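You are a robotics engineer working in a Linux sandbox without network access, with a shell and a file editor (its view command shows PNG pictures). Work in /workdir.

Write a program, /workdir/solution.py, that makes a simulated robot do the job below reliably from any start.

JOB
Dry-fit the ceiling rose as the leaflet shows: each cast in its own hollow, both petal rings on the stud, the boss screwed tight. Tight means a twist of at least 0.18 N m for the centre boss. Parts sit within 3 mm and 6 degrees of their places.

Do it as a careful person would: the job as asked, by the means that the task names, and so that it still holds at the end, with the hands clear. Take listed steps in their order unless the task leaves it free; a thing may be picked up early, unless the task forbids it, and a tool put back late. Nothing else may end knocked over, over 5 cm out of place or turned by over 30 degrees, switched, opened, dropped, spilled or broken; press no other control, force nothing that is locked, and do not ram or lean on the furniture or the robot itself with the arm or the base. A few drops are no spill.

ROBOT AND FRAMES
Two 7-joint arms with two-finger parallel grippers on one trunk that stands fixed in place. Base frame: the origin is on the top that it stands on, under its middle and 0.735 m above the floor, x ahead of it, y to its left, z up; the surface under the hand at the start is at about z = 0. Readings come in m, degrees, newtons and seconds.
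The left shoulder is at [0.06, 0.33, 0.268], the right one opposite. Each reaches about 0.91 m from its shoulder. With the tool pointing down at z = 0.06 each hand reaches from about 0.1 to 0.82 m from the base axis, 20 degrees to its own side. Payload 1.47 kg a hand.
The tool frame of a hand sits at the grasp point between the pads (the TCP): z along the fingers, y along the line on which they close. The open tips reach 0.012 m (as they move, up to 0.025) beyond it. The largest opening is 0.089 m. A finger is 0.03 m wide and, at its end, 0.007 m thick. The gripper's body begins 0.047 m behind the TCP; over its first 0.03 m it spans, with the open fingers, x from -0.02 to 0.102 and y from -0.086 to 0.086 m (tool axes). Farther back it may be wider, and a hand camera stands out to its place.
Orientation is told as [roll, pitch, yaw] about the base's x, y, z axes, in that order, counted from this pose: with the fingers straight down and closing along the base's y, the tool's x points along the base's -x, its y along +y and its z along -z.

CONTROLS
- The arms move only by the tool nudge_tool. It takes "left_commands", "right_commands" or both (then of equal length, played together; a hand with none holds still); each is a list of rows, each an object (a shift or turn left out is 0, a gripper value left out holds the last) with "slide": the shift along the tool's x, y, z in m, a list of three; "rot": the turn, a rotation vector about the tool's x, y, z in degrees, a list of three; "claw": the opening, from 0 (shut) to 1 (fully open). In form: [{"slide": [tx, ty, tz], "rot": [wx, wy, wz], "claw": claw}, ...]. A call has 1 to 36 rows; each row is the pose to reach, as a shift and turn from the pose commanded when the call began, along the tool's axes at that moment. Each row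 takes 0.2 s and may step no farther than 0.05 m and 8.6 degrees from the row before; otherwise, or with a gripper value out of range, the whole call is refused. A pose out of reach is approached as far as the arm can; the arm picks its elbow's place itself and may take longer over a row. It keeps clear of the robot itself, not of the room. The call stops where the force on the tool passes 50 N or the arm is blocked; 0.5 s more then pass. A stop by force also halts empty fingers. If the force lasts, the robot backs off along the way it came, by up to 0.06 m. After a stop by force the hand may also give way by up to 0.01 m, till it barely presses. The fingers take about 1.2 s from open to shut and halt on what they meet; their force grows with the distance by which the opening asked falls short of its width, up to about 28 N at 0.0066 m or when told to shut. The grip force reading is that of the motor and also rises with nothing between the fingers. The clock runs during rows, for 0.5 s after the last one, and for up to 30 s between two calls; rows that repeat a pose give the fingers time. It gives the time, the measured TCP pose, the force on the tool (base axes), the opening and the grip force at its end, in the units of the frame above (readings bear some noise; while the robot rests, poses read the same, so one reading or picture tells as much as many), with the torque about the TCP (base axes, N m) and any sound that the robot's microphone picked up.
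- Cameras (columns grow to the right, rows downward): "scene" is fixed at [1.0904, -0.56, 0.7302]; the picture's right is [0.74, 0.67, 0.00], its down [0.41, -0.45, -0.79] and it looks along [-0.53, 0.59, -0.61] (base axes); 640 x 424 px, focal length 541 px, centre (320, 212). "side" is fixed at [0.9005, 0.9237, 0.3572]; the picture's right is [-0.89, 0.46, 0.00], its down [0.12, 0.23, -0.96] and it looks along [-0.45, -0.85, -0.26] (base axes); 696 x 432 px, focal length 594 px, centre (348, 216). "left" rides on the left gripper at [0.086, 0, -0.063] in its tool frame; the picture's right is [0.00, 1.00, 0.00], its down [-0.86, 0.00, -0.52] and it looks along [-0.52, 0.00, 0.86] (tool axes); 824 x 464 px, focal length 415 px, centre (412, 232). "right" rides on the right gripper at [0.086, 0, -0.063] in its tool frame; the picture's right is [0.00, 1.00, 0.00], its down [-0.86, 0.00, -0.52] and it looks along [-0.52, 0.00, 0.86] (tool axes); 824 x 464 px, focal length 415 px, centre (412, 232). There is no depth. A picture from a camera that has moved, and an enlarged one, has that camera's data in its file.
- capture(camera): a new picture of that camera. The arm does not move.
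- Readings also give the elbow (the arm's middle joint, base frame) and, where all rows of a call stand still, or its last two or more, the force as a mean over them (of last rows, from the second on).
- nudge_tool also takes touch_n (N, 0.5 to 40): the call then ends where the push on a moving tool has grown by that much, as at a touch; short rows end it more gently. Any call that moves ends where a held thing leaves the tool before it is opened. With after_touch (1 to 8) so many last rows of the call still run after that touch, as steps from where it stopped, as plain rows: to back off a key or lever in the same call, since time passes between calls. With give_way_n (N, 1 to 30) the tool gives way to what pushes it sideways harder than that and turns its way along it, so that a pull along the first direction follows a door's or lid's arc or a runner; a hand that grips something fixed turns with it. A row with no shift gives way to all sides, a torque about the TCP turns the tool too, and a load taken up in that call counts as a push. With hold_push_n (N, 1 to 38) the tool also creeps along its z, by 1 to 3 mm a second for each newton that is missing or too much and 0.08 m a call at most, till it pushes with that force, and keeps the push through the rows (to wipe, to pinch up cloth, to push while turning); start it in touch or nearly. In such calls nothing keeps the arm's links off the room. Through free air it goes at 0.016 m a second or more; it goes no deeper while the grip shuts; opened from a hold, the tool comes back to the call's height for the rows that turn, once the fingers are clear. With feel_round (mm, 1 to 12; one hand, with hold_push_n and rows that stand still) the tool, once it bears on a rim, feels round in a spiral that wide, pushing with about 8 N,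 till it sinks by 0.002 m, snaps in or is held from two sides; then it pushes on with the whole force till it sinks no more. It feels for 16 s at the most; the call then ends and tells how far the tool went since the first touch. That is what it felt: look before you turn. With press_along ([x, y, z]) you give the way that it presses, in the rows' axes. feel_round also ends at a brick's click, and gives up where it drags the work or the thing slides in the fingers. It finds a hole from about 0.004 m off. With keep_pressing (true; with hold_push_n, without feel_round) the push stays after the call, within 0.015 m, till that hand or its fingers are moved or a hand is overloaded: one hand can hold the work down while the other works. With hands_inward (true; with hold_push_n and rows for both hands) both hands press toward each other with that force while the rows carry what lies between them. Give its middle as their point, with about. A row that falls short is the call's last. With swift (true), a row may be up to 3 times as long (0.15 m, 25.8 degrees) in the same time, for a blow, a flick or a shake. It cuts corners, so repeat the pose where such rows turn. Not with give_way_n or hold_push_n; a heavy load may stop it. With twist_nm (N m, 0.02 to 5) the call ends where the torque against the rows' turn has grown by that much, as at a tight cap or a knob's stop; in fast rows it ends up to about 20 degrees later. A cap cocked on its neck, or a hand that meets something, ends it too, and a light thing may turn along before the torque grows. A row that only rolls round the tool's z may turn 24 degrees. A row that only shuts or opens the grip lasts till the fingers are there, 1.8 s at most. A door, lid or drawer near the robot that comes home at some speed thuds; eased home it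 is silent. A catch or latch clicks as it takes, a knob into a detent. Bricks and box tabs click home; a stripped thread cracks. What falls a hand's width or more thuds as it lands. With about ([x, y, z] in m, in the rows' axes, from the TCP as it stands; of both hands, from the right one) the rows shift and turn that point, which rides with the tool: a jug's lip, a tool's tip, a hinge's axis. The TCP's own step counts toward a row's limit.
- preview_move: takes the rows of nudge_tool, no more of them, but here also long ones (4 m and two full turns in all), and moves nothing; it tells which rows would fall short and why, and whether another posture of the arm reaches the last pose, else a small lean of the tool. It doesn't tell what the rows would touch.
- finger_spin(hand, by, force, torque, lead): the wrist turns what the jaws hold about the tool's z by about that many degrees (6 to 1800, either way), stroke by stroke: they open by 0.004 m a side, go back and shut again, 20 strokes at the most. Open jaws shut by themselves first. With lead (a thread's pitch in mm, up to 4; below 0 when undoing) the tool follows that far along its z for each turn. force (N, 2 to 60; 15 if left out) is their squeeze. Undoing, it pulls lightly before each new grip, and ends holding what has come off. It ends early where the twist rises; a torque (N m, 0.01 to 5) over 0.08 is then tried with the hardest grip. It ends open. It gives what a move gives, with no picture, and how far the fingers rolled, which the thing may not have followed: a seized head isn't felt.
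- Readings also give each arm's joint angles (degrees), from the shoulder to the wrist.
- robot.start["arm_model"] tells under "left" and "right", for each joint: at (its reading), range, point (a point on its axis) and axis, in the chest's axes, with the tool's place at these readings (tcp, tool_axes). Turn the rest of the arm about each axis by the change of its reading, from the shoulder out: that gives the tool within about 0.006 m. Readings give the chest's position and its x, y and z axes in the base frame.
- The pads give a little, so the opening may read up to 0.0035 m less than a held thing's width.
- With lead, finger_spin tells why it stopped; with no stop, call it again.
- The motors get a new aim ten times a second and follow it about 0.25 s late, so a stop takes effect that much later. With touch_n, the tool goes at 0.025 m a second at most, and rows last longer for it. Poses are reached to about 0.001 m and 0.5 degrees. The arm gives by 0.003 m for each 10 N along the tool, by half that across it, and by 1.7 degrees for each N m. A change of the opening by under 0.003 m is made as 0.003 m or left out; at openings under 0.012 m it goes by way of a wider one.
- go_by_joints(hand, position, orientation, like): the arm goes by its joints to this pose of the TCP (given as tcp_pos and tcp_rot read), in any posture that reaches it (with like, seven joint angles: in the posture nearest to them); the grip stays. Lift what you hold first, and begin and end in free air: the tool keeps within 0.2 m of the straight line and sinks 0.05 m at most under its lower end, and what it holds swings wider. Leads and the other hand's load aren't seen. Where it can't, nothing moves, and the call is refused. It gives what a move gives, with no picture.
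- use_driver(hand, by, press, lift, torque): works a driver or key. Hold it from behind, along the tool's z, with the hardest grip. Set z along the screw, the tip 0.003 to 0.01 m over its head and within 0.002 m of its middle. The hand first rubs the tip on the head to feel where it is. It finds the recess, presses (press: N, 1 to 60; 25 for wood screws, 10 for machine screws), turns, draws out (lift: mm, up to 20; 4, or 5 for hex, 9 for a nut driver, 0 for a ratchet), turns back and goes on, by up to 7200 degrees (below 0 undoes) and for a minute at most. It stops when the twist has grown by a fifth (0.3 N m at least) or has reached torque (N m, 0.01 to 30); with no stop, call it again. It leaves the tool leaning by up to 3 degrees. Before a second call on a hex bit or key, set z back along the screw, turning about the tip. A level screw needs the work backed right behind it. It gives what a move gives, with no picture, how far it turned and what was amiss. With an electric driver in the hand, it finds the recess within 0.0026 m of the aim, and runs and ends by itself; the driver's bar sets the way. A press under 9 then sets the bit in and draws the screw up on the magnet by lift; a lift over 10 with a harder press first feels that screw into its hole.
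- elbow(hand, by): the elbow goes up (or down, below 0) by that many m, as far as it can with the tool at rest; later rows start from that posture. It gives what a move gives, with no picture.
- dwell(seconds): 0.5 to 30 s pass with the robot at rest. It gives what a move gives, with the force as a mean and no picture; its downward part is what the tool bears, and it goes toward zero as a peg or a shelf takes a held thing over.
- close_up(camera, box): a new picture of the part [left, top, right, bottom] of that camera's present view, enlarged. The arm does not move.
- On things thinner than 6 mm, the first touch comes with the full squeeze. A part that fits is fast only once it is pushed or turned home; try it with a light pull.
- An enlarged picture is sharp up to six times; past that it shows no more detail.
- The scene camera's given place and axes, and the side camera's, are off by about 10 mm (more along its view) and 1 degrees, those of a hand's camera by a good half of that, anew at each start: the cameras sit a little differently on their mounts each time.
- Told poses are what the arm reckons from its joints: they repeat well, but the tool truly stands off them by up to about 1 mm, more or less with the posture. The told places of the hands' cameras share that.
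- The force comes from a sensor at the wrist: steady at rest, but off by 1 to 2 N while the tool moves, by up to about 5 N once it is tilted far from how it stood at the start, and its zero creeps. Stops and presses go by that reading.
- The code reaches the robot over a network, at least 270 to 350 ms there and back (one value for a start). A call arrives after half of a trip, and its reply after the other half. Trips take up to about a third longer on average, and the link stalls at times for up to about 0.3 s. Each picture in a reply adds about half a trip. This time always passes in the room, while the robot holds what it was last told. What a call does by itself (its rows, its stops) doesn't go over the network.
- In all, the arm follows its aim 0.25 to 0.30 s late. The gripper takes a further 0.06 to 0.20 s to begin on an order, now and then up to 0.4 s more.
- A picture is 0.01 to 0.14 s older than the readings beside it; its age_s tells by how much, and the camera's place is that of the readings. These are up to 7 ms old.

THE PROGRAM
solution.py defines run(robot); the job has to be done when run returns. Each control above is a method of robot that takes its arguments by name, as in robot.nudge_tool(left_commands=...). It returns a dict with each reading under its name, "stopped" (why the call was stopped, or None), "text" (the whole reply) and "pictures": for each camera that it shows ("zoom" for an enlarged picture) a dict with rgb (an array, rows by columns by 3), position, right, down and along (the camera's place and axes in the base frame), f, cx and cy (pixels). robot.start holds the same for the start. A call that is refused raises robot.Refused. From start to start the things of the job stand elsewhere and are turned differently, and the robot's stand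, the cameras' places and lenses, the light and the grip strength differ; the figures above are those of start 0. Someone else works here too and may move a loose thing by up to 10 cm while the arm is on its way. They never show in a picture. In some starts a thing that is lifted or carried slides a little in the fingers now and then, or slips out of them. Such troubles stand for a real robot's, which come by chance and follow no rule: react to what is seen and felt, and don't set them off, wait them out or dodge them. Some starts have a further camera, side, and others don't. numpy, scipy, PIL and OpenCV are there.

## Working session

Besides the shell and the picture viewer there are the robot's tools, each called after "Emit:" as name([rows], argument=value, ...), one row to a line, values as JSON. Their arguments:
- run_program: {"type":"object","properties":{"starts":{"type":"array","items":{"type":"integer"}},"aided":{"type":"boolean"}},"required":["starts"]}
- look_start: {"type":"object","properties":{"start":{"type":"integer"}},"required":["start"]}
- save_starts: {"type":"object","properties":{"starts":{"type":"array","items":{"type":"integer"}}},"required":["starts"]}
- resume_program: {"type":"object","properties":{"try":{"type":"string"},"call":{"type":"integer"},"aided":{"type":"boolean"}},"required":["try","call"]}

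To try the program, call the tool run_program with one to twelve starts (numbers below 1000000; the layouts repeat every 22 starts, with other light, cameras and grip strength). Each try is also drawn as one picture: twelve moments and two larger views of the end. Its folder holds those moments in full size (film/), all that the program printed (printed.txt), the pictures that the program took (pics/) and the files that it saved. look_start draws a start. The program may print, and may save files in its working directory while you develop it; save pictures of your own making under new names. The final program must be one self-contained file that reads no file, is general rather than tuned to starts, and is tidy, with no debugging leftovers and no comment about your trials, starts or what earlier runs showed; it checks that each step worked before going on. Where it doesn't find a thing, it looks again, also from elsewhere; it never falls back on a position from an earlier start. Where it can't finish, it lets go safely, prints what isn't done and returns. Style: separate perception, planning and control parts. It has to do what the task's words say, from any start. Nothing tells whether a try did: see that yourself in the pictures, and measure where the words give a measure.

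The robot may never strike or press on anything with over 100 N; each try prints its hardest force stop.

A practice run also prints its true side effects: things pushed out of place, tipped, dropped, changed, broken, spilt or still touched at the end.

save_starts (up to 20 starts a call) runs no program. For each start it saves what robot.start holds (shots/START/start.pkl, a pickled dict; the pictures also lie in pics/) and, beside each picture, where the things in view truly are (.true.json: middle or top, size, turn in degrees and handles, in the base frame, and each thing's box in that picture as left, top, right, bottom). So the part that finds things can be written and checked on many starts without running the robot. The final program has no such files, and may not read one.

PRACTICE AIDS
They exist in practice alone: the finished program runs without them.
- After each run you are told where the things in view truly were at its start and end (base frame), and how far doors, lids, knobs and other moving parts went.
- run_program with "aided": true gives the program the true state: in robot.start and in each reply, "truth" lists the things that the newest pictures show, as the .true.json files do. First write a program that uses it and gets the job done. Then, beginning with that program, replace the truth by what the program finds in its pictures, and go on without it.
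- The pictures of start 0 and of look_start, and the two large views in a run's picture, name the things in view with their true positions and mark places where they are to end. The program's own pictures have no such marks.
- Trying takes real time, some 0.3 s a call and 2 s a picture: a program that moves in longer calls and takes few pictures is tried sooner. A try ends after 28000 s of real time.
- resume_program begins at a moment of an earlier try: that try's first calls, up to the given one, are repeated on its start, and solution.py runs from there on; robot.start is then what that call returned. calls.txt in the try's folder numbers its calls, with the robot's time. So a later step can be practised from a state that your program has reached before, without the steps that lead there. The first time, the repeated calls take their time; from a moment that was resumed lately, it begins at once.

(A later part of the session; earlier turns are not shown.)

```bash
cd /workdir && cat src/f_kinematics.py src/g_paths.py
```

```text
# ======================================================================================
# Planning: the arms' geometry
# ======================================================================================

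SIDE = {"left": -1, "right": 1}
LINK_OFFSETS = np.array([[0, 0, 0], [0, 0, 0], [0, 0, 0.293], [0.0525, 0, 0], [-0.0775, 0, 0.3426],
                         [0, 0, 0], [-0.076, 0, 0.0969], [0, 0, 0.1498]])
JOINT_LOW = np.array([-170, -36, -170, 31, -170, -90, -168])  # leaning far back, the elbow might meet a wall
JOINT_HIGH = np.array([170, 112, 170, 176, 170, 172, 168])
TOOL_DOWN = np.diag([-1.0, 1, -1])

# Rods (link, one end, the other end, radius) that cover the right arm; the left mirrors it.
ARM_RODS = [
    (0, (0, -0.004, 0), (0, 0.03, 0), 0.058),
    (1, (0.018, 0.08, -0.015), (0.012, 0.08, 0.118), 0.045),
    (1, (-0.018, 0.08, -0.015), (-0.012, 0.08, 0.118), 0.045),
    (1, (0, 0.035, 0.11), (0, 0, 0.11), 0.052),
    (1, (0, 0, 0.15), (0, 0, 0.19), 0.050),
    (2, (0, 0.01, -0.07), (0.015, 0.025, -0.02), 0.048),
    (2, (0.0525, 0.022, 0), (0.0525, -0.02, 0), 0.050),
    (3, (0, -0.066, 0), (-0.0775, -0.066, 0.09), 0.048),
    (3, (-0.0775, 0, 0.09), (-0.0775, 0, 0.20), 0.048),
    (4, (0, -0.03, -0.11), (0, -0.06, -0.07), 0.042),
    (4, (0, -0.06, -0.04), (0, -0.06, 0), 0.046),
    (5, (0, 0, 0), (-0.076, 0, 0), 0.050),
    (5, (-0.076, 0, 0.04), (-0.076, 0, 0.10), 0.048),
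]


def rod_points(start, end, spacing=0.04):
    return np.linspace(start, end, 2 + int(np.linalg.norm(np.subtract(end, start)) / spacing))


ARM_BALLS = np.array([(*centre, radius, link) for link, start, end, radius in ARM_RODS
                      for centre in rod_points(start, end)])


def shoulder(hand):
    return np.array([0.06, -0.33 * SIDE[hand], 0.268])


def arm_frames(hand, joints):
    """The tool's pose, and the origin, axes and joint axis of each link, for stacks of joints."""
    origin = np.broadcast_to(shoulder(hand), joints.shape[:-1] + (3,))
    rotation = np.broadcast_to(np.eye(3), joints.shape[:-1] + (3, 3))
    origins, rotations, axes = [], [], []
    for k in range(7):
        axis = EY if k % 2 else EZ * SIDE[hand]
        origin = origin + rotation @ LINK_OFFSETS[k]
        rotation = rotation @ turn(axis, joints[..., k])
        origins.append(origin)
        rotations.append(rotation)
        axes.append(rotation @ axis)
    tool = make_pose(origin + rotation @ LINK_OFFSETS[7], rotation @ np.diag([-1.0, -1, 1]))
    return tool, np.stack(origins, -2), np.stack(rotations, -3), np.stack(axes, -2)


def tool_pose(hand, joints):
    return arm_frames(hand, joints)[0]


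def arm_balls(hand, joints):
    """Centres of the balls that cover the arm."""
    _, origins, rotations, _ = arm_frames(hand, joints)
    link, centres = ARM_BALLS[:, 4].astype(int), ARM_BALLS[:, :3] * (1, SIDE[hand], 1)
    return origins[..., link, :] + (rotations[..., link, :, :] @ centres[..., None])[..., 0]


def solve_joints(hand, poses, swivel=0, near=None):
    """Joints for a stack of tool poses, elbow up, and which of them are within the limits.
    The third joint is held at the swivel, or where the joints to start from have it."""
    side = SIDE[hand]
    to_wrist = poses[:, :3, 3] - 0.2467 * poses[:, :3, 2] - shoulder(hand)
    if near is None:
        heading = np.degrees(np.arctan2(to_wrist[:, 1], to_wrist[:, 0]))
        facing = np.degrees(np.arctan2(poses[:, 1, 0] + poses[:, 0, 1], poses[:, 0, 0] - poses[:, 1, 1]))
        joints = np.tile([0.0, 20, swivel, 90, 0, 70, 0], (len(poses), 1))
        joints[:, 0], joints[:, 6] = side * heading - swivel, side * (heading - facing)
    else:
        joints = np.array(np.broadcast_to(near, (len(poses), 7)))
    busy = np.flatnonzero(np.linalg.norm(to_wrist, axis=1) < 0.73)
    solved = np.zeros(len(poses), bool)
    for _ in range(40):
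        if not len(busy):
            break
        tool, origins, _, axes = arm_frames(hand, joints[busy])
        error = np.c_[poses[busy, :3, 3] - tool[:, :3, 3],
                      0.3 * rotation_vector(poses[busy, :3, :3] @ np.swapaxes(tool[:, :3, :3], 1, 2))]
        slope = np.concatenate([np.cross(axes, tool[:, None, :3, 3] - origins), 0.3 * axes], -1)
        slope[:, 2] = 0
        step = (slope @ np.linalg.solve(np.swapaxes(slope, 1, 2) @ slope + 1e-4 * np.eye(6), error[..., None]))[..., 0]
        joints[busy] += np.degrees(step) * np.minimum(1, 0.5 / (np.abs(step).max(1, keepdims=True) + 1e-9))
        joints[busy, 3] = joints[busy, 3].clip(27, 180)
        solved[busy] = np.abs(error).max(1) < 1e-4
        busy = busy[~solved[busy]]
    if near is None:
        joints[:, ::2] = (joints[:, ::2] + 180) % 360 - 180
    return joints, solved & np.all((joints > JOINT_LOW) & (joints < JOINT_HIGH), 1)


# ======================================================================================
# Planning: clearance, paths and places to look from
# ======================================================================================

HAND_BOXES = np.array([[(-0.030, -0.052, -0.150), (0.030, 0.052, -0.045)],    # body
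                       [(0.072, -0.018, -0.092), (0.109, 0.018, -0.051)],     # camera
                       [(0.030, -0.010, -0.150), (0.090, 0.010, -0.090)],     # its stick
                       [(-0.057, -0.020, -0.117), (-0.030, 0.020, -0.073)]])  # plug
HAND_BALLS = np.array([(0, 0.025, -0.12, 0.045), (0, -0.025, -0.12, 0.045), (0, 0.05, -0.06, 0.04),
                       (0, -0.05, -0.06, 0.04), (0, 0.035, 0, 0.03), (0, -0.035, 0, 0.03),
                       (0.092, 0, -0.072, 0.025), (0.06, 0, -0.12, 0.025), (-0.03, 0, -0.095, 0.03)])
TRUNK_BALLS = np.array([(*centre, radius) for start, end, radius in (
    ((0, 0, 0.02), (0, 0, 0.08), 0.05), ((0.03, 0, 0.09), (-0.06, 0, 0.09), 0.035),
    ((-0.04, 0, 0.1), (-0.14, 0, 0.7), 0.025),
    ((0.06, 0.33, 0.02), (0.06, 0.33, 0.2), 0.065), ((0.06, -0.33, 0.02), (0.06, -0.33, 0.2), 0.065),
) for centre in rod_points(start, end, 0.05)])
STUD_POINTS = np.vstack([at_height(circle(3 * MM, 4), z) for z in np.linspace(0, STUD_HEIGHT, 7)])


def other_hand(hand):
    return HANDS[1 - HANDS.index(hand)]


def hand_boxes(opening):
    return np.vstack([finger_boxes(opening), HAND_BOXES])


def leaflet_distance(bench, points):
    """From the board, and from the stand behind it."""
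    local = apply(inverse(bench.leaflet), points)
    length, half = LEAFLET_SIZE[0] / 2, LEAFLET_SIZE[1] / 2
    board = box_distance(apply(inverse(LEAFLET_ON_FOOT), local), (-length, -half, -0.006), (length, half, 0))
    return np.minimum(board, box_distance(local, (-0.17, -half, 0), (-0.06, half, 0.1)))


def ball_gap(centres, radii, others):
    """The least gap between each of a stack of ball sets and a set of other balls."""
    squared = np.sum(centres ** 2, -1)[..., None] + np.sum(others[:, :3] ** 2, 1) - 2 * centres @ others[:, :3].T
    return (np.sqrt(squared.clip(0)) - others[:, 3] - radii[:, None]).min((-1, -2))


def body_balls(hand, joints):
    """Centres and radii of the balls that cover an arm and its hand."""
    centres = np.concatenate([arm_balls(hand, joints), apply(tool_pose(hand, joints), HAND_BALLS[:, :3])], -2)
    return centres, np.r_[ARM_BALLS[:, 3], HAND_BALLS[:, 3]]


def clutter(bench, parts):
    """Points on the stud and on these parts."""
    return np.vstack([apply(bench.plate, STUD_POINTS)] + [apply(part.pose, part.shape.shell) for part in parts])


def box_gap(tools, boxes, points, limit):
    """For each tool pose, the least distance of points from its boxes, up to a limit."""
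    gaps = np.full(len(tools), limit)
    if len(points):
        low, high = boxes[:, 0].min(0) - limit, boxes[:, 1].max(0) + limit
        for batch in np.array_split(np.arange(len(tools)), 1 + len(tools) * len(points) // 400000):
            local = apply(inverse(tools[batch]), points)
            rows, columns = np.nonzero(np.all((local > low) & (local < high), -1))
            near = box_distance(local[rows, columns][:, None], boxes[:, 0], boxes[:, 1]).min(1, initial=limit)
            np.minimum.at(gaps, batch[rows], near)
    return gaps


def ground_gap(bench, tools, points):
    """For each tool pose, the least height over the ground of points that ride with the tool."""
    places = apply(tools, points)
    return (places[..., 2] - bench.ground(places, 3 * MM)).min(-1)


def hand_gaps(bench, tools, opening, parts, limit=0.02):
    """For each tool pose, the hand's gaps to the ground, and to the parts and the leaflet."""
    boxes = hand_boxes(opening)
    corners = np.vstack([box_corners(*box) for box in boxes])
    rim = apply(bench.leaflet @ LEAFLET_ON_FOOT, LEAFLET.points)
    from_leaflet = np.minimum(leaflet_distance(bench, apply(tools, corners)).min(1),
                              box_gap(tools, boxes, rim, limit + bench.doubt)) - bench.doubt
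    from_parts = box_gap(tools, boxes, clutter(bench, parts), limit)
    return ground_gap(bench, tools, corners), np.minimum(from_parts, from_leaflet)


def travel(start, end):
    """About how long a move between postures takes, in degrees of the slowest joint."""
    return (np.abs(end - start) * [1, 1, 1, 1, 0.6, 0.6, 0.4]).max(-1)


class Reach:
    """Where one arm can go from its present joints while the other one stands still."""

    def __init__(self, bench, hand, joints, other_joints):
        self.bench, self.hand, self.joints = bench, hand, joints
        self.other = np.c_[body_balls(other_hand(hand), other_joints)]
        self.margin = 4 * MM + bench.doubt
        self.turning_range = self._turning_range()

    def _turning_range(self):
        """How far the first joint turns either way before the shoulder's hub meets the leaflet."""
        angles = np.arange(-168.0, 169, 2)
        hub = (ARM_BALLS[:, 4] == 1) & (ARM_BALLS[:, 2] < 0)
        centres = arm_balls(self.hand, np.outer(angles, np.eye(7)[0]))[:, hub]
        gaps = (leaflet_distance(self.bench, centres) - ARM_BALLS[hub, 3]).min(1)
        stretch = np.cumsum(gaps < 2 * MM)
        clear = np.flatnonzero(gaps >= 2 * MM)
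        own = angles[stretch == stretch[clear[np.abs(angles[clear] - self.joints[0]).argmin()]]]
        return own[0], own[-1]

    def arm_room(self, joints):
        """For a stack of postures, the room left over from the margins that the arm keeps."""
        centres, radii = body_balls(self.hand, joints)
        link = np.r_[ARM_BALLS[:, 4], [6] * len(HAND_BALLS)]
        arm, upper, outer, wrist = (link > 0) & (link < 6), link == 1, link >= 3, link >= 5
        # With the upper arm upright the robot holds its first joint only loosely.
        sway = 2 + 14 * np.exp(-np.abs(joints[:, 1]) / 7)
        swayed = [(centres[:, upper] - shoulder(self.hand)) @ turn(EZ, way * sway) + shoulder(self.hand) for way in (-1, 1)]
        leaflet = leaflet_distance(self.bench, np.hstack([centres[:, arm], *swayed]))
        itself = np.linalg.norm(centres[:, wrist, None] - centres[:, None, link <= 1], axis=-1)
        return np.min([
            (leaflet - np.r_[radii[arm], radii[upper], radii[upper]]).min(1) - self.margin,
            (centres[:, arm, 2] - radii[arm] - self.bench.ground(centres[:, arm], 0.05)).min(1) - 0.042,
            ball_gap(centres[:, outer], radii[outer], TRUNK_BALLS) - 0.01,
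            ball_gap(centres, radii, self.other) - 0.04,
            (itself - radii[wrist, None] - radii[link <= 1]).min((1, 2)) - 0.02], 0)

    def postures(self, tools, swivels=(0, -15, -30, -50, 20, -75, 45, 75)):
        """For a stack of tool poses, the joints with the least swivel that leave room,
        and for which of the poses there are any."""
        joints, found = np.zeros((len(tools), 7)), np.zeros(len(tools), bool)
        todo = np.arange(len(tools))
        for swivel in swivels:
            if not len(todo):
                break
            solution, solved = solve_joints(self.hand, tools[todo], swivel)
            clear = solved & (solution[:, 0] > self.turning_range[0]) & (solution[:, 0] < self.turning_range[1])
            if clear.any():
                clear[clear] = self.arm_room(solution[clear]) >= 0
            joints[todo[clear]], found[todo[clear]] = solution[clear], True
            todo = todo[~clear & (solved | (swivel != 0))]
        return joints, found

    def parked(self):
        """A posture high up at the arm's own side."""
        headings = SIDE[self.hand] * np.array([-25, -15, -40, -5, 10])
        places = shoulder(self.hand) + at_height(arc(0.33, headings), 0.17)
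        joints, found = self.postures(make_pose(places, turn(EZ, headings + 180) @ TOOL_DOWN))
        return joints[found][0] if found.any() else self.joints

    def viewpoints(self, targets, distances, leans):
        """Postures, and camera poses, from which the hand's camera looks at one of the targets.
        A lean is the camera's from the vertical; at 31 degrees the fingers point straight down."""
        choices = itertools.product(targets, distances, leans, range(0, 360, 20))
        target, distance, lean, yaw = map(np.array, zip(*choices))
        axes = turn(EZ, yaw) @ turn(EY, 31.17 - lean) @ TOOL_DOWN @ CAMERA_IN_TOOL[:3, :3]
        cameras = make_pose(target - distance[:, None] * axes[:, :, 2], axes)
        tools = cameras @ inverse(CAMERA_IN_TOOL)
        joints, found = self.postures(tools, (0, -30, -60, 30))
        if found.any():
            found[found] = np.min(hand_gaps(self.bench, tools[found], FULL_OPENING, self.bench.parts, 0.04), 0) > 0.03
        return joints[found], cameras[found]


class Router:
    """Finds an arm's way through free air, as postures to pass straight between."""

    def __init__(self, reach, opening, load=None):
        """A load is a part whose pose is given in the tool's frame."""
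        self.reach, self.hand, self.opening, self.load = reach, reach.hand, opening, load

    def room(self, joints):
        """Room to spare for the arm, for the hand and for its load, in each posture."""
        bench, tools = self.reach.bench, tool_pose(self.hand, joints)
        margin = 0.012 if self.load else 0.025
        rooms = [self.reach.arm_room(joints),
                 np.min(hand_gaps(bench, tools, self.opening, bench.parts, 0.03), 0) - margin]
        if self.load:
            shell = apply(self.load.pose, self.load.shape.shell)
            box = np.array([[self.load.shape.low, self.load.shape.high]])
            rooms.append(np.min([ground_gap(bench, tools, shell),
                                 box_gap(tools @ self.load.pose, box, clutter(bench, bench.parts), 0.03),
                                 leaflet_distance(bench, apply(tools, shell)).min(1) - bench.doubt], 0) - margin)
        return np.stack(rooms, 1)

    def passable(self, start, end):
        """Whether a straight move in the joints is clear, and of a kind that the robot accepts."""
        joints = np.linspace(start, end, 4 + int(np.abs(end - start) @ [0.6, 0.6, 0.3, 0.4, 0.2, 0.3, 0.15]))
        places = tool_pose(self.hand, joints)[:, :3, 3]
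        if places[:, 2].min() < places[[0, -1], 2].min() - 0.04:
            return False
        if np.linalg.norm(places - np.linspace(places[0], places[-1], len(places)), axis=1).max() > 0.17:
            return False
        room = self.room(joints)
        return np.all(room >= np.minimum(room[[0, -1]].min(0), 0) - 1.5 * MM)

    def waypoints(self, start, goal, wide):
        """Postures between and above the two ends; for a wide search also scattered ones."""
        shares = np.linspace(0, 1, 5)
        between = start + (goal - start) * shares[:, None]
        tools = tool_pose(self.hand, between)
        tools[:, 2, 3] = np.interp(shares, [0, 1], tools[[0, -1], 2, 3])
        points = []
        for rise in (0, 0.015, 0.035, 0.07, 0.14, 0.24, 0.34):
            joints, solved = solve_joints(self.hand, shifted(tools, rise * EZ), near=between)
            points += [joints[solved], between[~solved] + np.array([0, -1, 0, 0.3, 0, 0.5, 0]) * 130 * rise]
        points = np.vstack(points)
        if wide:
            scatter = np.random.default_rng(0).normal(size=(8, *points.shape)) * [15, 10, 15, 15, 15, 15, 50]
            points = np.vstack([points, *(points + scatter)])
        points = points[np.all((points > JOINT_LOW) & (points < JOINT_HIGH), 1)]
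        return points[self.room(points).min(1) >= 0] if len(points) else points

    def route(self, goal, barred=()):
        """The postures on the way to the goal, or None. A load is kept low, so that it can't
        fall far. Barred are pairs of postures between which the robot would not go."""
        start = self.reach.joints
        for wide in (False, True):
            nodes = np.vstack([start, goal, self.waypoints(start, goal, wide)])
            heights = tool_pose(self.hand, nodes)[:, 2, 3]
            costs = (20 + travel(nodes[:, None], nodes)) * (1 + (8 if self.load else 0.3) * np.add.outer(heights, heights))
            for ends in barred:
                costs[np.ix_(*(np.abs(nodes - end).max(1) < 8 for end in ends))] = 0
            cleared = set()
            for _ in range(400):
                before = dijkstra(costs, indices=0, return_predecessors=True)[1]
                if before[1] < 0:
                    break
                path = [1]
                while path[0]:
                    path.insert(0, before[path[0]])
                for leg in zip(path, path[1:]):
                    if leg not in cleared and not self.passable(*nodes[list(leg)]):
                        costs[leg] = 0
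                        break
                    cleared.add(leg)
                else:
                    return nodes[path[1:]]
        return None


def in_sight(bench, cameras, points):
    """For each pose of a hand's camera, which points it shows well with the fingers open."""
    local = apply(inverse(cameras), points)
    across, down = np.abs(local[..., 0]) / local[..., 2], local[..., 1] / local[..., 2]
    seen = (local[..., 2] > 0) & (across < 0.88) & (np.abs(down) < 0.48) & ((down < 0.12) | (across < 0.33))
    to_eye = cameras[:, None, :3, 3] - points
    seen &= (angle_between(to_eye, EZ) < 48) & (np.linalg.norm(to_eye, axis=-1) < 0.52)
    for share in np.linspace(0.1, 0.9, 9):
        seen &= leaflet_distance(bench, points + share * to_eye) > 0.02
    return seen


def plate_views(reach, earlier):
    """Postures that show the whole plate; first those turned farthest from the earlier views."""
    joints, cameras = reach.viewpoints([reach.bench.plate[:3, 3]], [0.34], [-10, 10, 31])
    merit = -0.1 * travel(reach.joints, joints) - 0.2 * np.abs(joints[:, 2])
    if earlier and len(joints):
        turns = [np.linalg.norm(rotation_vector(cameras[:, :3, :3] @ view.told[:3, :3].T), axis=1) for view in earlier]
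        merit += np.degrees(np.min(turns, 0)).clip(0, 95)
    return joints[np.argsort(-merit)]


def leaflet_views(reach):
    """Postures from which the camera faces the leaflet, the squarest first."""
    board = reach.bench.leaflet @ LEAFLET_ON_FOOT
    joints, cameras = reach.viewpoints([board[:3, 3] + 0.03 * EZ], [0.40, 0.46], [31, 45])
    return joints[np.argsort(angle_between(-cameras[:, :3, 2], board[:3, 2]) + 0.1 * travel(reach.joints, joints))]


def spot_views(reach, place, earlier):
    """Postures that show a place from near, first those that add most to the earlier views."""
    joints, cameras = reach.viewpoints([place], [0.26, 0.33], [-20, 0, 15, 31])
    to_eye = cameras[:, :3, 3] - place
    merit = -0.1 * travel(reach.joints, joints) - 0.2 * np.abs(joints[:, 2]) - 100 * np.linalg.norm(to_eye, axis=1)
    for view in earlier:
        merit += angle_between(to_eye, view.eye - place).clip(0, 40)
    order = np.argsort(-merit)
    return joints[order[in_sight(reach.bench, cameras[order], place[None])[:, 0]]]


def survey_points(bench, border):
    """Where loose parts may lie: on the mat and within a border round it."""
    x, y = (np.linspace(-half, half, int(half / 0.02)) for half in MAT_SIZE / 2 + border)
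    points = apply(bench.mat, np.array(list(itertools.product(x, y, [0.01]))))
    return points[leaflet_distance(bench, points) > 0.03]


def plan_survey(reaches, points, cameras_so_far=()):
    """Hands and postures that show each point from two places, besides the cameras so far."""
    targets = points[::max(1, len(points) // 30)]
    options = [reach.viewpoints(targets, [0.33], [-20, 0, 20]) for reach in reaches]
    hands = [reach.hand for reach, (joints, _) in zip(reaches, options) for _ in joints]
    joints, cameras = (np.vstack(column) for column in zip(*options))
    cameras = np.vstack([cameras, np.reshape(cameras_so_far, (-1, 4, 4))])
    seen, to_eye = in_sight(reaches[0].bench, cameras, points), unit(cameras[:, None, :3, 3] - points)
    worth = seen * to_eye[..., 2] ** 2
    wanted, chosen = np.full(len(points), 2.0), []

    def take(k):
        wanted[seen[k]] -= 1
        worth[:, seen[k]] *= angle_between(to_eye[:, seen[k]], to_eye[k, seen[k]]) > 18

    for k in range(len(joints), len(cameras)):
        take(k)
    while len(joints) and len(chosen) < 12:
        gains = (worth[:len(joints)] @ wanted.clip(0)) * (1 - np.abs(joints) @ [0, 0, 0.002, 0, 0, 0, 0.0007])
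        if gains.max() < 0.4 + 0.006 * len(points):
            break
        chosen.append(gains.argmax())
        take(chosen[-1])
    order = [reach.hand for reach in reaches]
    return sorted(((hands[k], joints[k]) for k in chosen), key=lambda look: (order.index(look[0]), look[1][6]))
```

```bash
cd /workdir && cat src/h_grasps.py src/j_control.py
```

```text
# ======================================================================================
# Planning: how to hold a part, and where to take it
# ======================================================================================

APPROACH = 0.07       # the hand comes in, and leaves, so far along its fingers
LIFT = 0.035          # a part is raised so far, and hovers so far over where it goes
RELEASE_SPARE = 8 * MM


def backed(tools, distance):
    return tools @ make_pose(-distance * EZ)


def tool_tilt(tools):
    return angle_between(tools[..., :3, 2], -EZ)


def entry_depth(shape):
    """How far a part goes down from where it enters its hollow, or meets the stud, to its seat."""
    return HOLLOW_DEPTH if len(SEATS[shape]) > 1 else STUD_HEIGHT - SEATS[shape][0, 2, 3]


def hover_height(shape):
    return max(LIFT, entry_depth(shape) + 15 * MM)


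@dataclass
class Grips:
    """Ways to hold a part: the tool's poses in the part's frame, the widths there, and their costs."""
    poses: np.ndarray
    widths: np.ndarray
    costs: np.ndarray

    def __getitem__(self, k):
        return Grips(self.poses[k], self.widths[k], self.costs[k])


@functools.cache
def all_grips(shape):
    """The pads lie on the part's walls along a grip line. The hand may be pitched about that line, set
    aside along the pads, and take more or less of the wall than the part's seat just leaves free."""
    free = shape.wall - 2 * MM - (HOLLOW_DEPTH if len(SEATS[shape]) > 1 else 0.2 * (shape.wall - 6 * MM))
    lines = shape.grip_lines or [(np.zeros(3), way, 2 * shape.high[0]) for way in range(0, 180, 15)]
    pitches = [0, *np.outer([10, 20, *range(30, 180, 15)], [1, -1]).ravel()]
    wall = np.arange(0.25 * MM, shape.wall, 0.5 * MM) - shape.wall + free / 2
    rows = []
    for pitch, aside, more in itertools.product(pitches, np.array([0, 11, -11]) * MM, np.array([0, -1, -2, 3.5]) * MM):
        pitched = turn(EY, pitch) @ TOOL_DOWN
        on_pad = (np.abs(aside + wall * pitched[2, 0]) < 15 * MM) & (wall * pitched[2, 2] < free / 2 + more)
        if on_pad.sum() * 0.5 * MM < 4 * MM or (abs(pitch) > 40 and more < 0):
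            continue
        for (point, way, width), flip in itertools.product(lines, (-90, 90)):
            rotation = turn(EZ, way + flip) @ pitched
            place = point + (shape.wall - free / 2) * EZ + rotation @ (-aside, 0, free / 2 + more - fingertip(width))
            cost = 40 * abs(aside) + max(50 * more, -200 * more) + 12 * abs(point[1]) + (width > 3 * shape.high[1])
            rows.append((make_pose(place, rotation), width, cost))
    grips = Grips(*map(np.array, zip(*rows)))
    return grips[box_gap(grips.poses, HAND_BOXES, shape.shell, 0.01) >= 0.01]


def lowest_of_hand(tools, widths):
    corners = np.array([[box_corners(*box) for box in hand_boxes(width)] for width in np.unique(widths)])
    own = corners.reshape(len(corners), -1, 3)[np.unique(widths, return_inverse=True)[1]]
    return apply(tools, own)[..., 2].min(-1)


def hand_costs(bench, tools, widths, spare, parts, least=1.4 * MM):
    """The cost of coming close to things on the way in and as the fingers move; infinite at a touch."""
    costs = np.zeros(len(tools))
    for width, (back, gape) in itertools.product(
            np.unique(widths), [(0, 0), (0, spare), (0.015, spare), (0.04, spare), (APPROACH, spare)]):
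        k = np.flatnonzero((widths == width) & np.isfinite(costs))
        if len(k):
            ground, things = hand_gaps(bench, backed(tools[k], back), min(width + gape, FULL_OPENING), parts, 8 * MM)
            touch = np.minimum(ground, things) < least
            costs[k] = np.where(touch, np.inf, np.maximum(costs[k], (8 * MM - things) / (4 * MM)))
    return costs


def arm_costs(reach, tools, costs, rise):
    """Add the cost of the arm's posture. Also give its joints when backed off, and when raised."""
    costs, (drawn_back, raised) = np.array(costs), np.zeros((2, len(tools), 7))
    k = np.flatnonzero(np.isfinite(costs))
    joints, found = reach.postures(tools[k])
    costs[k], k, joints = np.where(found, costs[k], np.inf), k[found], joints[found]
    if len(k):
        for store, poses in ((drawn_back, backed(tools[k], APPROACH)), (raised, shifted(tools[k], rise * EZ))):
            store[k], solved = solve_joints(reach.hand, poses, near=joints)
            costs[k[~solved | (reach.arm_room(store[k]) < -MM)]] = np.inf
        cramped = (12 - np.minimum(joints - JOINT_LOW, JOINT_HIGH - joints).min(1)).clip(0) / 10
        costs[k] += np.abs(joints[:, 2]) / 80 + cramped + (20 - np.abs(joints[:, 5])).clip(0) / 10
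    return costs, drawn_back, raised


@dataclass
class Pick:
    """A grip, the opening to come in with and the posture to come in from. With a skew the
    fingers come down askew on the part, and turn it into the grip as they close."""
    hand: str
    grip: np.ndarray
    width: float
    opening: float
    joints: np.ndarray
    skew: float = 0

    def tool(self, part):
        return part.pose @ flat_pose(0, 0, 0, self.skew) @ self.grip


@dataclass
class Drop:
    """Where a part is let go, in which seat if any, and the posture that holds it above there."""
    pose: np.ndarray
    seat: int
    joints: np.ndarray


class Transfers:
    """Plans how an arm takes a part to a seat, or else to a better place on the mat."""

    def __init__(self, bench, reaches, failed=()):
        """Failed are the tool's poses in grips that have not worked."""
        self.bench, self.reaches, self.failed = bench, reaches, failed

    def picks(self, reach, part, grips, skew=0):
        """The grips by which the arm can take the part, cheapest first, and the picks for them."""
        tools, others = part.pose @ flat_pose(0, 0, 0, skew) @ grips.poses, self.bench.others(part)
        usable = (tool_tilt(tools) < 62) & (np.abs(grips.poses[:, 1, 3] * skew) < 0.6)
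        grips, tools = grips[usable], tools[usable]
        spares = np.full(len(tools), (16 + abs(skew)) * MM)
        costs = hand_costs(self.bench, tools, grips.widths, (16 + abs(skew)) * MM, others)
        tight = np.flatnonzero((costs > 0.7) & (skew == 0))
        narrow = hand_costs(self.bench, tools[tight], grips.widths[tight], 8 * MM, others) + 0.7
        spares[tight[narrow < costs[tight]]], costs[tight] = 8 * MM, np.minimum(narrow, costs[tight])
        costs += grips.costs + tool_tilt(tools) / 30
        for failed in self.failed:
            costs += 2 * close_poses(tools, failed, 0.02, 12)
        costs, joints, _ = arm_costs(reach, tools, costs, LIFT)
        costs += travel(reach.joints, joints) / 400
        costs -= close_poses(backed(tools, APPROACH), tool_pose(reach.hand, reach.joints), 0.01, 7)
        openings = np.minimum(grips.widths + spares, FULL_OPENING)
        order = np.argsort(costs)[:np.isfinite(costs).sum()]
        return (replace(grips, costs=costs)[order],
                [Pick(reach.hand, grips.poses[k], grips.widths[k], openings[k], joints[k], skew) for k in order])

    def seatings(self, reach, shape, grips, others, start_joints, least=1.4 * MM):
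        """The cheapest way to a free seat, as cost, number of the grip and drop."""
        box = np.array([[shape.low, shape.high]])
        loose = [apply(other.pose, other.shape.shell) for other in others if other.seat is None]
        turns = flat_pose(0, 0, 0, np.linspace(0, 360, shape.likenesses, endpoint=False))
        goals = [(seat, self.bench.seat_pose(shape, seat) @ turned) for seat in self.bench.free_seats(shape) for turned in turns]
        seats, poses = map(np.array, zip(*goals))
        blocked = box_gap(poses, box, np.vstack([np.zeros((0, 3)), *loose]), MM) < 0
        k, goal = (index.ravel() for index in np.indices((len(grips.costs), len(goals))))
        tools = poses[goal] @ grips.poses[k]
        near = [other for other in others if self.bench.over_plate(other.middle, 0.15)]
        costs = hand_costs(self.bench, tools, grips.widths[k], RELEASE_SPARE, near, least) + np.where(blocked[goal], np.inf, 0)
        costs, _, joints = arm_costs(reach, tools, costs + grips.costs[k] + tool_tilt(tools) / 15, hover_height(shape))
        costs += travel(start_joints[k], joints) / 200
        best = costs.argmin()
        return costs[best], k[best], Drop(poses[goal[best]], seats[goal[best]], joints[best])

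    def to_seat(self, part):
        """The best pick and drop that seat the part at one go, or None."""
        grips = all_grips(part.shape)
        pitch = tool_tilt(grips.poses)
        floor = lowest_of_hand(grips.poses, grips.widths)
        plain = (pitch < 1) & (np.abs(floor - floor[0]) < 0.1 * MM)
        pitched = (pitch > 1) & (pitch < (31 if len(SEATS[part.shape]) > 1 else 21))
        best = (np.inf, None)
        for tier in (plain, pitched & (floor > floor[0] - 0.55 * MM)):
            for reach in self.reaches if best[0] > 2 and tier.any() else ():
                options, picks = self.picks(reach, part, grips[tier])
                if picks:
                    starts = np.array([pick.joints for pick in picks])
                    cost, k, drop = self.seatings(reach, part.shape, options[:60], self.bench.others(part), starts)
                    if cost < best[0]:
                        best = cost, (picks[k], drop)
        return best[1]

    def free_places(self, shape, others):
        """Level poses on the mat with room round them."""
        x, y = (np.linspace(-half, half, int(half / 0.02)) for half in MAT_SIZE / 2 - 0.035)
        poses = self.bench.mat @ flat_pose(*map(np.ravel, np.meshgrid(x, y, 0, np.arange(0, 360, 30))))
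        corners = apply(poses, box_corners(shape.low, shape.high)[::2])
        poses = poses[self.bench.over_mat(corners, -0.015).all(1)]
        rim = apply(self.bench.plate, PLATE_RIM.points)
        points = np.vstack([rim - 0.01 * EZ, clutter(self.bench, others)])
        gaps = box_gap(poses, np.array([[shape.low, shape.high]]), points, 0.025)
        return poses[(gaps >= 0.025) & ~self.bench.over_plate(poses[:, :3, 3])]

    def rests(self, reach, part, grips, others):
        """Ways to set the part down, cheap ones first, as the grip's number, the drop and the part at rest.
        Let go with a slight lean it settles on its bottom; failing that, a fallen part is laid on its side."""
        shape, options = part.shape, []
        for lean in [0, 15, -15, 30, -30] + [90, -90] * bool(tilt_of(part.pose) > 60):
            rotations = Rotation.from_rotvec(grips.poses[:, :3, 1] * np.radians(lean)).as_matrix()
            tools = make_pose(rotation=rotations) @ grips.poses
            heights = np.maximum(-shape.lowest(rotations), 2 * MM - lowest_of_hand(tools, grips.widths))
            sideways = abs(lean) == 90
            fall = heights + (shape.lowest(rotations) if sideways else rotations[:, 2] @ shape.middle - shape.middle[2])
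            costs = grips.costs + fall / (3 * MM) + tool_tilt(tools) / 30 + 20 * sideways
            options += [(costs[k], k, make_pose(heights[k] * EZ, rotations[k]), sideways)
                        for k in np.flatnonzero((fall < 12 * MM) & (tool_tilt(tools) < 62))]
        places = self.free_places(shape, others)
        detour = np.linalg.norm(places[:, None, :3, 3] - [self.bench.plate[:3, 3], part.middle], axis=-1) @ [4, 2]
        options.sort(key=lambda option: option[0])
        for _, k, attitude, sideways in options[:8] + [option for option in options[8:] if option[3]][:4]:
            tools = places @ attitude @ grips.poses[k]
            costs = hand_costs(self.bench, tools, np.full(len(tools), grips.widths[k]), RELEASE_SPARE, others)
            costs, _, joints = arm_costs(reach, tools, costs + detour, LIFT)
            costs += np.linalg.norm(rotation_vector(places[:, :3, :3] @ attitude[:3, :3] @ part.pose[:3, :3].T), axis=1) / 6
            for _ in range(4):
                n = costs.argmin()
                if np.isfinite(costs[n]):
                    drop = Drop(places[n] @ attitude, None, joints[n])
                    yield k, drop, Part(shape, drop.pose if sideways else places[n])
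                    costs[close_poses(places, places[n], 0.1, 70)] = np.inf

    def to_mat(self, part):
        """A pick and a drop that bring the part to where it can be seated from, or a step nearer to that."""
        others = self.bench.others(part)
        for skew in [0] + [20, -20, 35, -35, 50, -50] * (part.shape is BORDER):
            options = [(reach, *self.picks(reach, part, all_grips(part.shape), skew)) for reach in self.reaches]
            for reach, grips, picks in sorted(options, key=lambda option: option[1].costs.min(initial=np.inf)):
                for k, drop, at_rest in self.rests(reach, part, grips, others) if picks else ():
                    afterwards = Transfers(replace(self.bench, parts=[*others, at_rest]), self.reaches)
                    if tilt_of(at_rest.pose) > 45 or afterwards.to_seat(at_rest):
                        return picks[k], drop
        return None


def screwing_pose(boss, yaw):
    """The tool's pose with the fingers round the boss, straight above the stud."""
    return make_pose(boss[:3, 3] + all_grips(BOSS).poses[0, 2, 3] * EZ, turn(EZ, yaw) @ TOOL_DOWN)


def screwing_posture(reach, boss):
    """The posture over the boss to screw it from, and the room that the elbow has to swing meanwhile."""
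    tool, swivels = screwing_pose(boss, 0)[None], range(-40, 41, 10)
    postures, solved = map(np.concatenate, zip(*(solve_joints(reach.hand, tool, swivel) for swivel in swivels)))
    postures[:, 6] = 0
    free = solved & (postures[:, 0] > reach.turning_range[0]) & (postures[:, 0] < reach.turning_range[1])
    middle = postures[len(postures) // 2]
    over = solve_joints(reach.hand, backed(tool_pose(reach.hand, middle), APPROACH)[None], near=middle)[0][0]
    return over, np.mean(free & (reach.arm_room(postures) >= 0))


# ======================================================================================
# Control
# ======================================================================================

class Hitch(Exception):
    """A step did not work as planned, and maybe a place needs another look."""

    def __init__(self, what, place=None):
        super().__init__(what)
        self.place = place


class Hands:
    """The robot's controls, in terms of poses, with its latest readings."""

    def __init__(self, robot):
        self.robot, self.readings = robot, robot.start
        self.mount_error = {hand: np.eye(4) for hand in HANDS}
        self.aims = {hand: self.tool(hand) for hand in HANDS}

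    def joints(self, hand):
        return np.array(self.readings[f"{hand}_joint angles"], float)

    def tool(self, hand):
        turned = Rotation.from_euler("xyz", self.readings[f"{hand}_tcp_rot"], degrees=True)
        return make_pose(self.readings[f"{hand}_tcp_pos"], turned.as_matrix() @ TOOL_DOWN)

    def aim(self, hand):
        """The pose last commanded, from which rows count. The tool stands a little off it at random."""
        tool = self.tool(hand)
        return self.aims[hand] if close_poses(self.aims[hand], tool, 2.5 * MM, 1.5) else tool

    def opening(self, hand):
        return self.readings[f"{hand}_opening"]

    def call(self, control, **arguments):
        """Use a control; tell why it stopped early, if it did."""
        try:
            self.readings = getattr(self.robot, control)(**arguments)
        except self.robot.Refused as refusal:
            raise Hitch(f"{control} was refused: {refusal}") from None
        return self.readings["stopped"]

    def look(self, camera):
        picture = self.robot.capture(camera=camera)["pictures"][camera]
        if camera not in HANDS:
            return View(picture)
        return View(picture, self.mount_error[camera], self.tool(camera), self.opening(camera))

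    def go(self, hand, joints):
        self.aims[hand] = tool = tool_pose(hand, joints)
        orientation = Rotation.from_matrix(tool[:3, :3] @ TOOL_DOWN).as_euler("xyz", degrees=True)
        return self.call("go_by_joints", hand=hand, position=tool[:3, 3].tolist(),
                         orientation=orientation.tolist(), like=joints.tolist())

    def nudge(self, hand, rows, **options):
        return self.call("nudge_tool", **{f"{hand}_commands": rows}, **options)

    def move(self, hand, goals, step=0.02, **options):
        """Go straight from pose to pose, in rows no longer than a step."""
        start, path = self.aim(hand), np.zeros((1, 6))
        for goal in goals:
            relative = inverse(start) @ goal
            target = np.r_[relative[:3, 3], np.degrees(rotation_vector(relative[:3, :3]))]
            count = int(np.max(np.linalg.norm((target - path[-1]).reshape(2, 3), axis=1) / (step, 6))) + 1
            path = np.vstack([path, np.linspace(path[-1], target, count + 1)[1:]])
        stop = self.nudge(hand, [{"slide": row[:3].tolist(), "rot": row[3:].tolist()} for row in path[1:]], **options)
        passed = np.linspace(path[:-1], path[1:], 40).reshape(-1, 6) if stop else path[-1:]
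        poses = start @ make_pose(passed[:, :3], Rotation.from_rotvec(passed[:, 3:], degrees=True).as_matrix())
        self.aims[hand] = poses[np.linalg.norm(poses[:, :3, 3] - self.tool(hand)[:3, 3], axis=1).argmin()]
        return stop

    def shift(self, hand, shift, step=0.02, **options):
        return self.move(hand, [shifted(self.aim(hand), shift)], step, **options)

    def rub_round(self, hand, radius):
        """Press lightly on the load and lead it once round a small circle, so that it drops into an opening."""
        start = self.aim(hand)
        slides = at_height(arc(radius, np.arange(0, 361, 30)), 0) @ start[:3, :3]
        rows = [{"slide": slide.tolist()} for slide in slides] + [{}] * 3
        stop = self.nudge(hand, rows, hold_push_n=4, press_along=(-start[2, :3]).tolist())
        self.aims[hand] = shifted(start, (self.tool(hand)[2, 3] - start[2, 3] - 1.2 * MM) * EZ)
        return stop

    def wind_back(self, hand, degrees):
        """Roll the empty hand till its wrist stands so far short of the middle of its range."""
        roll = -degrees - SIDE[hand] * self.joints(hand)[6]
        self.aims[hand] = self.aim(hand) @ flat_pose(0, 0, 0, roll)
        self.nudge(hand, [{"rot": [0, 0, float(angle)]} for angle in np.linspace(0, roll, 2 + int(abs(roll) / 24))[1:]])

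    def spin(self, hand, degrees, torque):
        """Screw in what is between the fingers; tell how far, and why it stopped early if it did."""
        stop = self.call("finger_spin", hand=hand, by=degrees, torque=torque, lead=THREAD_PITCH / MM)
        return self.readings["fingers rolled"], stop

    def set_opening(self, hand, opening):
        for _ in range(3):
            if abs(self.opening(hand) - opening) > 3 * MM:
                self.nudge(hand, [{"claw": min(opening / FULL_OPENING, 1)}])

    def shut(self, hand):
        self.nudge(hand, [{"claw": 0}] * 2)

    def holds(self, hand, width):
        return -6 * MM < self.opening(hand) - width < 3 * MM
```

```bash
cd /workdir && cat src/k_job.py
```

```text
# ======================================================================================
# The job
# ======================================================================================

TIGHT = 0.26  # N m, with a margin over the 0.18 that the boss needs
STROKE = 150


@dataclass
class Load:
    """A part in a hand, with its pose in the tool's frame."""
    hand: str
    part: Part
    width: float


class Job:
    def __init__(self, robot):
        self.hands = Hands(robot)
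        self.bench = None
        self.active = None
        self.load = None
        self.failed_grips = []
        self.tight = False

    def reach(self, hand):
        """What the arm can do once the other one, if it is at work, has made way."""
        other = other_hand(hand)
        other_joints = self.hands.joints(other)
        if self.active == other:
            other_joints = Reach(self.bench, other, other_joints, self.hands.joints(hand)).parked()
        return Reach(self.bench, hand, self.hands.joints(hand), other_joints)

    def go(self, hand, goal):
        """Bring an arm to a posture through free air."""
        if self.active == other_hand(hand):
            self.go(self.active, self.reach(self.active).parked())
        self.active, barred = hand, []
        for _ in range(4):
            path = Router(self.reach(hand), self.hands.opening(hand), self.load and self.load.part).route(goal, barred)
            if path is None:
                break
            for joints in path:
                start = self.hands.joints(hand)
                try:
                    stop = self.hands.go(hand, joints)
                except Hitch:
                    barred.append((start, joints))
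                    break
                self.check_load()
                if stop:
                    raise Hitch(f"the {hand} arm was stopped: {stop}")
            else:
                return
        raise Hitch(f"the {hand} arm found no way")

    def look_from(self, hand, postures):
        """A view from the first of these postures that the arm gets to, or None."""
        for joints in postures[:3]:
            try:
                self.go(hand, joints)
                return self.hands.look(hand)
            except Hitch:
                continue
        return None

    def calibrate(self, hand):
        """Learn the hand camera's true mount, and the plate's place, from views of the plate."""
        tried, sights = [], []
        while len(sights) < 4 and len(tried) < 8:
            view = self.look_from(hand, plate_views(self.reach(hand), tried))
            if view is None:
                break
            tried.append(view)
            fit = find_plate(view, self.bench.plate, 0.06)
            if fit is not None:
                sights.append((view, fit))
        if len(sights) < 3:
            return []
        self.hands.mount_error[hand], self.bench.plate = calibrate_camera(sights)
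        for view in tried:
            view.pose = view.told @ self.hands.mount_error[hand]
        return tried

    def get_bearings(self):
        """Find the fixtures and calibrate both hands' cameras; return the views taken for it."""
        scene = View(self.hands.readings["pictures"]["scene"])
        self.bench = bench = first_impression(scene)
        rough_plate = bench.plate
        first = min(HANDS, key=lambda hand: np.linalg.norm(self.hands.tool(hand)[:2, 3] - bench.plate[:2, 3]))
        views = self.calibrate(first)
        correction = bench.plate @ inverse(rough_plate)
        scene.pose, bench.leaflet = correction @ scene.pose, correction @ bench.leaflet
        bench.mat, bench.doubt = find_mat(views, bench.plate), 0.02
        facing = self.look_from(first, leaflet_views(self.reach(first)))
        bench.leaflet = find_leaflet([*views, facing or scene], bench.mat)
        bench.doubt = 0.003
        return views + self.calibrate(other_hand(first))

    def survey(self, border, views=()):
        """Look over the mat and a border round it, and list the loose parts anew."""
        bench, views = self.bench, list(views)
        reaches = [self.reach(self.active), self.reach(other_hand(self.active))]
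        for hand, joints in plan_survey(reaches, survey_points(bench, border), [view.pose for view in views]):
            views += filter(None, [self.look_from(hand, [joints])])
        bench.mat = find_mat(views, bench.plate)
        bench.parts = bench.seated()
        notice_parts(bench, views)

    def look_round(self, place):
        """Look at a place from two sides, and list the loose parts there anew."""
        views = []
        for hand in (self.active, other_hand(self.active)):
            while len(views) < 2 and (view := self.look_from(hand, spot_views(self.reach(hand), place, views))):
                views.append(view)
        self.bench.parts = [part for part in self.bench.parts
                            if part.seat is not None or np.linalg.norm(part.middle - place) > 0.03]
        notice_parts(self.bench, views)

    def choose(self, shape, view):
        """A part of this kind, and how to pick it and where to take it; first of all one in the view."""
        bench = self.bench
        parts = sorted(bench.loose(shape), key=lambda part: (
            part.sighting is not view, not bench.over_plate(part.middle), -part.score * odds_of(part.pose) ** 3))
        parts = parts[:len(bench.free_seats(shape))]
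        transfers = Transfers(bench, [self.reach(hand) for hand in HANDS], self.failed_grips)
        for planner, part in itertools.product((transfers.to_seat, transfers.to_mat), parts):
            if plan := planner(part):
                return part, *plan
        raise Hitch(f"no way to take a {shape.name}")

    def line_up(self, shape):
        """Bring a hand over a part, till the plan from a close look at it begins where the hand is."""
        hands, bench, view = self.hands, self.bench, None
        for _ in range(8):
            if not bench.loose(shape):
                self.survey(0.06)
            part, pick, drop = self.choose(shape, view)
            log('PLAN', shape.name, part.middle, 'tilt %.0f sc %.2f' % (tilt_of(part.pose), part.score), pick.hand, 'tilts %.0f %.0f' % (tool_tilt(pick.tool(part)), tool_tilt(drop.pose @ pick.grip)), 'seat', drop.seat, 'open %.3f' % pick.opening)
            hands.set_opening(pick.hand, pick.opening)
            if part.sighting is view and close_poses(backed(pick.tool(part), APPROACH), hands.tool(pick.hand), 0.012, 9):
                return part, pick, drop
            self.go(pick.hand, pick.joints)
            view = hands.look(pick.hand)
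            seen = refit(bench, part, [view])
            log('SEEN', seen.middle - part.middle, 'tilt %.1f sc %.2f' % (tilt_of(seen.pose), seen.score)); mark(view, seen)
            bench.parts = bench.others(part) + [seen] * bool(seen.score > 0.5)
            notice_parts(bench, [view])
            if not any(other.sighting is view for other in bench.loose(shape)):
                self.look_round(part.middle)
        raise Hitch(f"the {shape.name} is not where it is looked for")

    def pick_up(self, part, pick):
        """Take the part and raise it."""
        hands, hand, tool = self.hands, pick.hand, pick.tool(part)
        self.failed_grips.append(tool)
        start = backed(tool, APPROACH)
        stop = hands.move(hand, [start, tool], touch_n=5)
        expected = Part(part.shape, inverse(hands.tool(hand)) @ part.pose)
        seen = None if stop else sight_held(expected, hands.look(hand), (2, 2, 0.3, 1, 1, 4))
        if seen: log('BETWEEN', tw(expected.pose, seen.pose), 'sc %.2f' % seen.score, 'arrival', hands.tool(hand)[:3, 3] - tool[:3, 3]); mark(None, Part(part.shape, hands.tool(hand) @ seen.pose))
        if stop or seen.score < 0.45 or np.linalg.norm(seen.middle - expected.middle) > 3.5 * MM:
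            hands.move(hand, [start])
            raise Hitch(f"the {part.shape.name} was not between the fingers", part.middle)
        hands.shut(hand)
        if not hands.holds(hand, pick.width):
            hands.set_opening(hand, pick.opening)
            hands.move(hand, [start])
            raise Hitch(f"the fingers missed the {part.shape.name}", part.middle)
        self.bench.parts.remove(part)
        self.failed_grips.pop()
        # The closing fingers centre the part and square it.
        offset = apply(inverse(hands.tool(hand)), part.middle[None]) - apply(inverse(pick.grip), part.shape.middle[None])
        self.load = Load(hand, Part(part.shape, shifted(inverse(pick.grip), offset[0] * (1, 0, 1))), pick.width)
        hands.shift(hand, LIFT * EZ)

    def check_load(self):
        load = self.load
        if load and not self.hands.holds(load.hand, load.width):
            self.load = None
            raise Hitch(f"the {load.part.shape.name} slipped out of the fingers", self.hands.tool(load.hand)[:3, 3])

    def let_go(self):
        load, self.load = self.load, None
        self.hands.set_opening(load.hand, load.width + RELEASE_SPARE)
        self.hands.move(load.hand, [backed(self.hands.aim(load.hand), APPROACH)])

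    def put_on_mat(self, drop):
        hands, hand, held = self.hands, self.load.hand, self.load.part
        self.go(hand, drop.joints)
        goal = drop.pose @ inverse(held.pose)
        hands.move(hand, [shifted(goal, 12 * MM * EZ)], touch_n=4) or hands.move(hand, [goal], MM, touch_n=4)
        self.let_go()
        self.look_round(apply(drop.pose, held.shape.middle[None])[0])

    def aim(self, drop):
        """The tool's pose that seats its load, from a look at both load and plate."""
        hands, load, bench = self.hands, self.load, self.bench
        view = hands.look(load.hand)
        held = sight_held(load.part, view)
        plate = sight_plate(bench, view, [Part(held.shape, view.tool @ held.pose)])
        log('HOVER plate', None if plate is None else tw(bench.plate, plate), 'held', tw(load.part.pose, held.pose), '%.2f' % held.score); mark(view, Part(held.shape, view.tool @ held.pose), plate)
        if plate is None:
            raise Hitch("the plate is not where it was")
        if held.score < 0.5:
            raise Hitch(f"the {held.shape.name} has slid in the fingers")
        goal = plate @ inverse(bench.plate) @ drop.pose @ inverse(held.pose)
        drop.pose = levelled(plate, PLATE_TOP) @ inverse(bench.plate) @ drop.pose
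        bench.move_plate(plate)
        return goal

    def lower_into_seat(self, drop):
        """Bring the load down into its hollow or onto the stud, if need be by feel."""
        hands, hand, shape = self.hands, self.load.hand, self.load.part.shape
        self.go(hand, drop.joints)
        goal, entry = self.aim(drop), entry_depth(shape)
        goal = INJECT(goal)
        hands.move(hand, [shifted(goal, (entry + 4 * MM) * EZ)])
        hands.move(hand, [shifted(goal, -3 * MM * EZ)], max(MM, entry / 25), touch_n=4)
        short = hands.tool(hand)[2, 3] - goal[2, 3]
        log('DOWN short %.1f' % (short * 1000), 'lateral', (hands.tool(hand)[:2, 3] - goal[:2, 3]) * 1000)
        self.check_load()
        for radius in (0.8 * MM, 1.5 * MM, 2.2 * MM):
            if short > 2 * MM:
                hands.rub_round(hand, radius)
                short = hands.tool(hand)[2, 3] - goal[2, 3]
                log('FELT short %.1f' % (short * 1000), 'lateral', (hands.tool(hand)[:2, 3] - goal[:2, 3]) * 1000)
        if short > 3.5 * MM:
            raise Hitch(f"the {shape.name} would not go home")

    def put_in_seat(self, drop):
        hand, shape = self.load.hand, self.load.part.shape
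        self.lower_into_seat(drop)
        self.let_go()
        part = Part(shape, drop.pose, seat=drop.seat)
        if sits_home(self.bench, part, [self.hands.look(hand)]):
            self.bench.parts.append(part)
        else:
            self.look_round(part.middle)

    def tighten(self):
        """Screw the boss down in strokes that keep the wrist near the middle of its range."""
        hands, bench = self.hands, self.bench
        boss = next(part for part in bench.seated() if part.shape is BOSS)
        postures = {hand: screwing_posture(self.reach(hand), boss.pose) for hand in (self.active, other_hand(self.active))}
        hand = max(postures, key=lambda hand: postures[hand][1])
        self.go(hand, postures[hand][0])
        hands.set_opening(hand, 2 * BOSS.high[0] + 16 * MM)
        plate = sight_plate(bench, hands.look(hand))
        if plate is None:
            raise Hitch("the plate is not where it was")
        offset = (plate @ inverse(bench.plate) @ boss.pose)[:3, 3] - boss.pose[:3, 3]
        bench.move_plate(plate)

        def round_boss():
            return shifted(screwing_pose(boss.pose, yaw_of(hands.aim(hand)) + 180), offset[2] * EZ)

        stop = hands.move(hand, [backed(round_boss(), APPROACH), round_boss()], touch_n=5)
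        lowest = bench.seat_pose(BOSS, 0)[2, 3] - THREAD_TURNS * THREAD_PITCH
        for _ in range(2 * THREAD_TURNS * 360 // STROKE):
            if stop:
                break
            hands.wind_back(hand, STROKE / 2)
            hands.move(hand, [round_boss()])
            degrees, stop = hands.spin(hand, STROKE, TIGHT)
            boss.pose[2, 3] = max(boss.pose[2, 3] - degrees / 360 * THREAD_PITCH, lowest)
            log('SPIN', degrees, stop)
        hands.move(hand, [backed(hands.aim(hand), APPROACH)])
        if not stop or "torque" not in stop:
            raise Hitch("the boss would not get tight")
        boss.pose[2, 3] = lowest
        if not sits_home(bench, boss, [hands.look(hand)]):
            raise Hitch("the boss is not down on the rings")
        self.tight = True

    def transfer(self, shape):
        part, pick, drop = self.line_up(shape)
        self.pick_up(part, pick)
        if drop.seat is None:
            self.put_on_mat(drop)
        else:
            self.put_in_seat(drop)

    def put_aside(self):
        """Raise the load and set it down on a free place of the mat."""
        hands, hand, held = self.hands, self.load.hand, self.load.part
        hands.shift(hand, max(0, 0.075 - hands.tool(hand)[2, 3]) * EZ)
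        grip = Grips(inverse(held.pose)[None], np.array([self.load.width]), np.zeros(1))
        part = Part(held.shape, hands.tool(hand) @ held.pose)
        for _, drop, _ in Transfers(self.bench, []).rests(self.reach(hand), part, grip, self.bench.parts):
            return self.put_on_mat(drop)
        raise Hitch(f"no place to put the {held.shape.name} down")

    def recover(self, hitch):
        self.check_load()
        if self.load:
            self.put_aside()
        elif hitch.place is not None:
            self.hands.set_opening(self.active, FULL_OPENING)
            self.look_round(hitch.place * (1, 1, 0) + 0.02 * EZ)

    def next_shape(self):
        return next((shape for shape in SEATS if self.bench.free_seats(shape)), None)

    def left_to_do(self):
        missing = [f"{len(seats)} x {shape.name} not in place" for shape in SEATS if (seats := self.bench.free_seats(shape))]
        return missing + ["the boss is not tight"] * (not self.tight)

    def assemble(self):
        """Work through the steps, for as long as they get on."""
        hitch, most_seated, tries = None, 0, 0
        while self.left_to_do() and tries < 14:
            try:
                if hitch:
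                    self.recover(hitch)
                hitch, shape = None, self.next_shape()
                checkpoint(self)
                self.transfer(shape) if shape else self.tighten()
            except Hitch as new_hitch:
                print(f"Hitch: {new_hitch}")
                log('HITCH', new_hitch)
                hitch = new_hitch
            seated = len(self.bench.seated())
            most_seated, tries = max(seated, most_seated), 0 if seated > most_seated else tries + 1

    def finish(self):
        """Let go of any load where it is borne, and take the hands clear."""
        with contextlib.suppress(Hitch):
            self.check_load()
            if self.load:
                self.put_aside()
        with contextlib.suppress(Hitch):
            if self.load:
                self.hands.shift(self.load.hand, -self.hands.tool(self.load.hand)[2, 3] * EZ, touch_n=4)
                self.let_go()
            self.go(self.active, self.reach(self.active).parked())


def run(robot):
    job = Job(robot)
    job.survey(0.06, job.get_bearings())
    job.assemble()
    job.finish()
    print("Not done: " + "; ".join(job.left_to_do()) if job.left_to_do() else "Done: the rose is fitted and the boss is tight.")
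```

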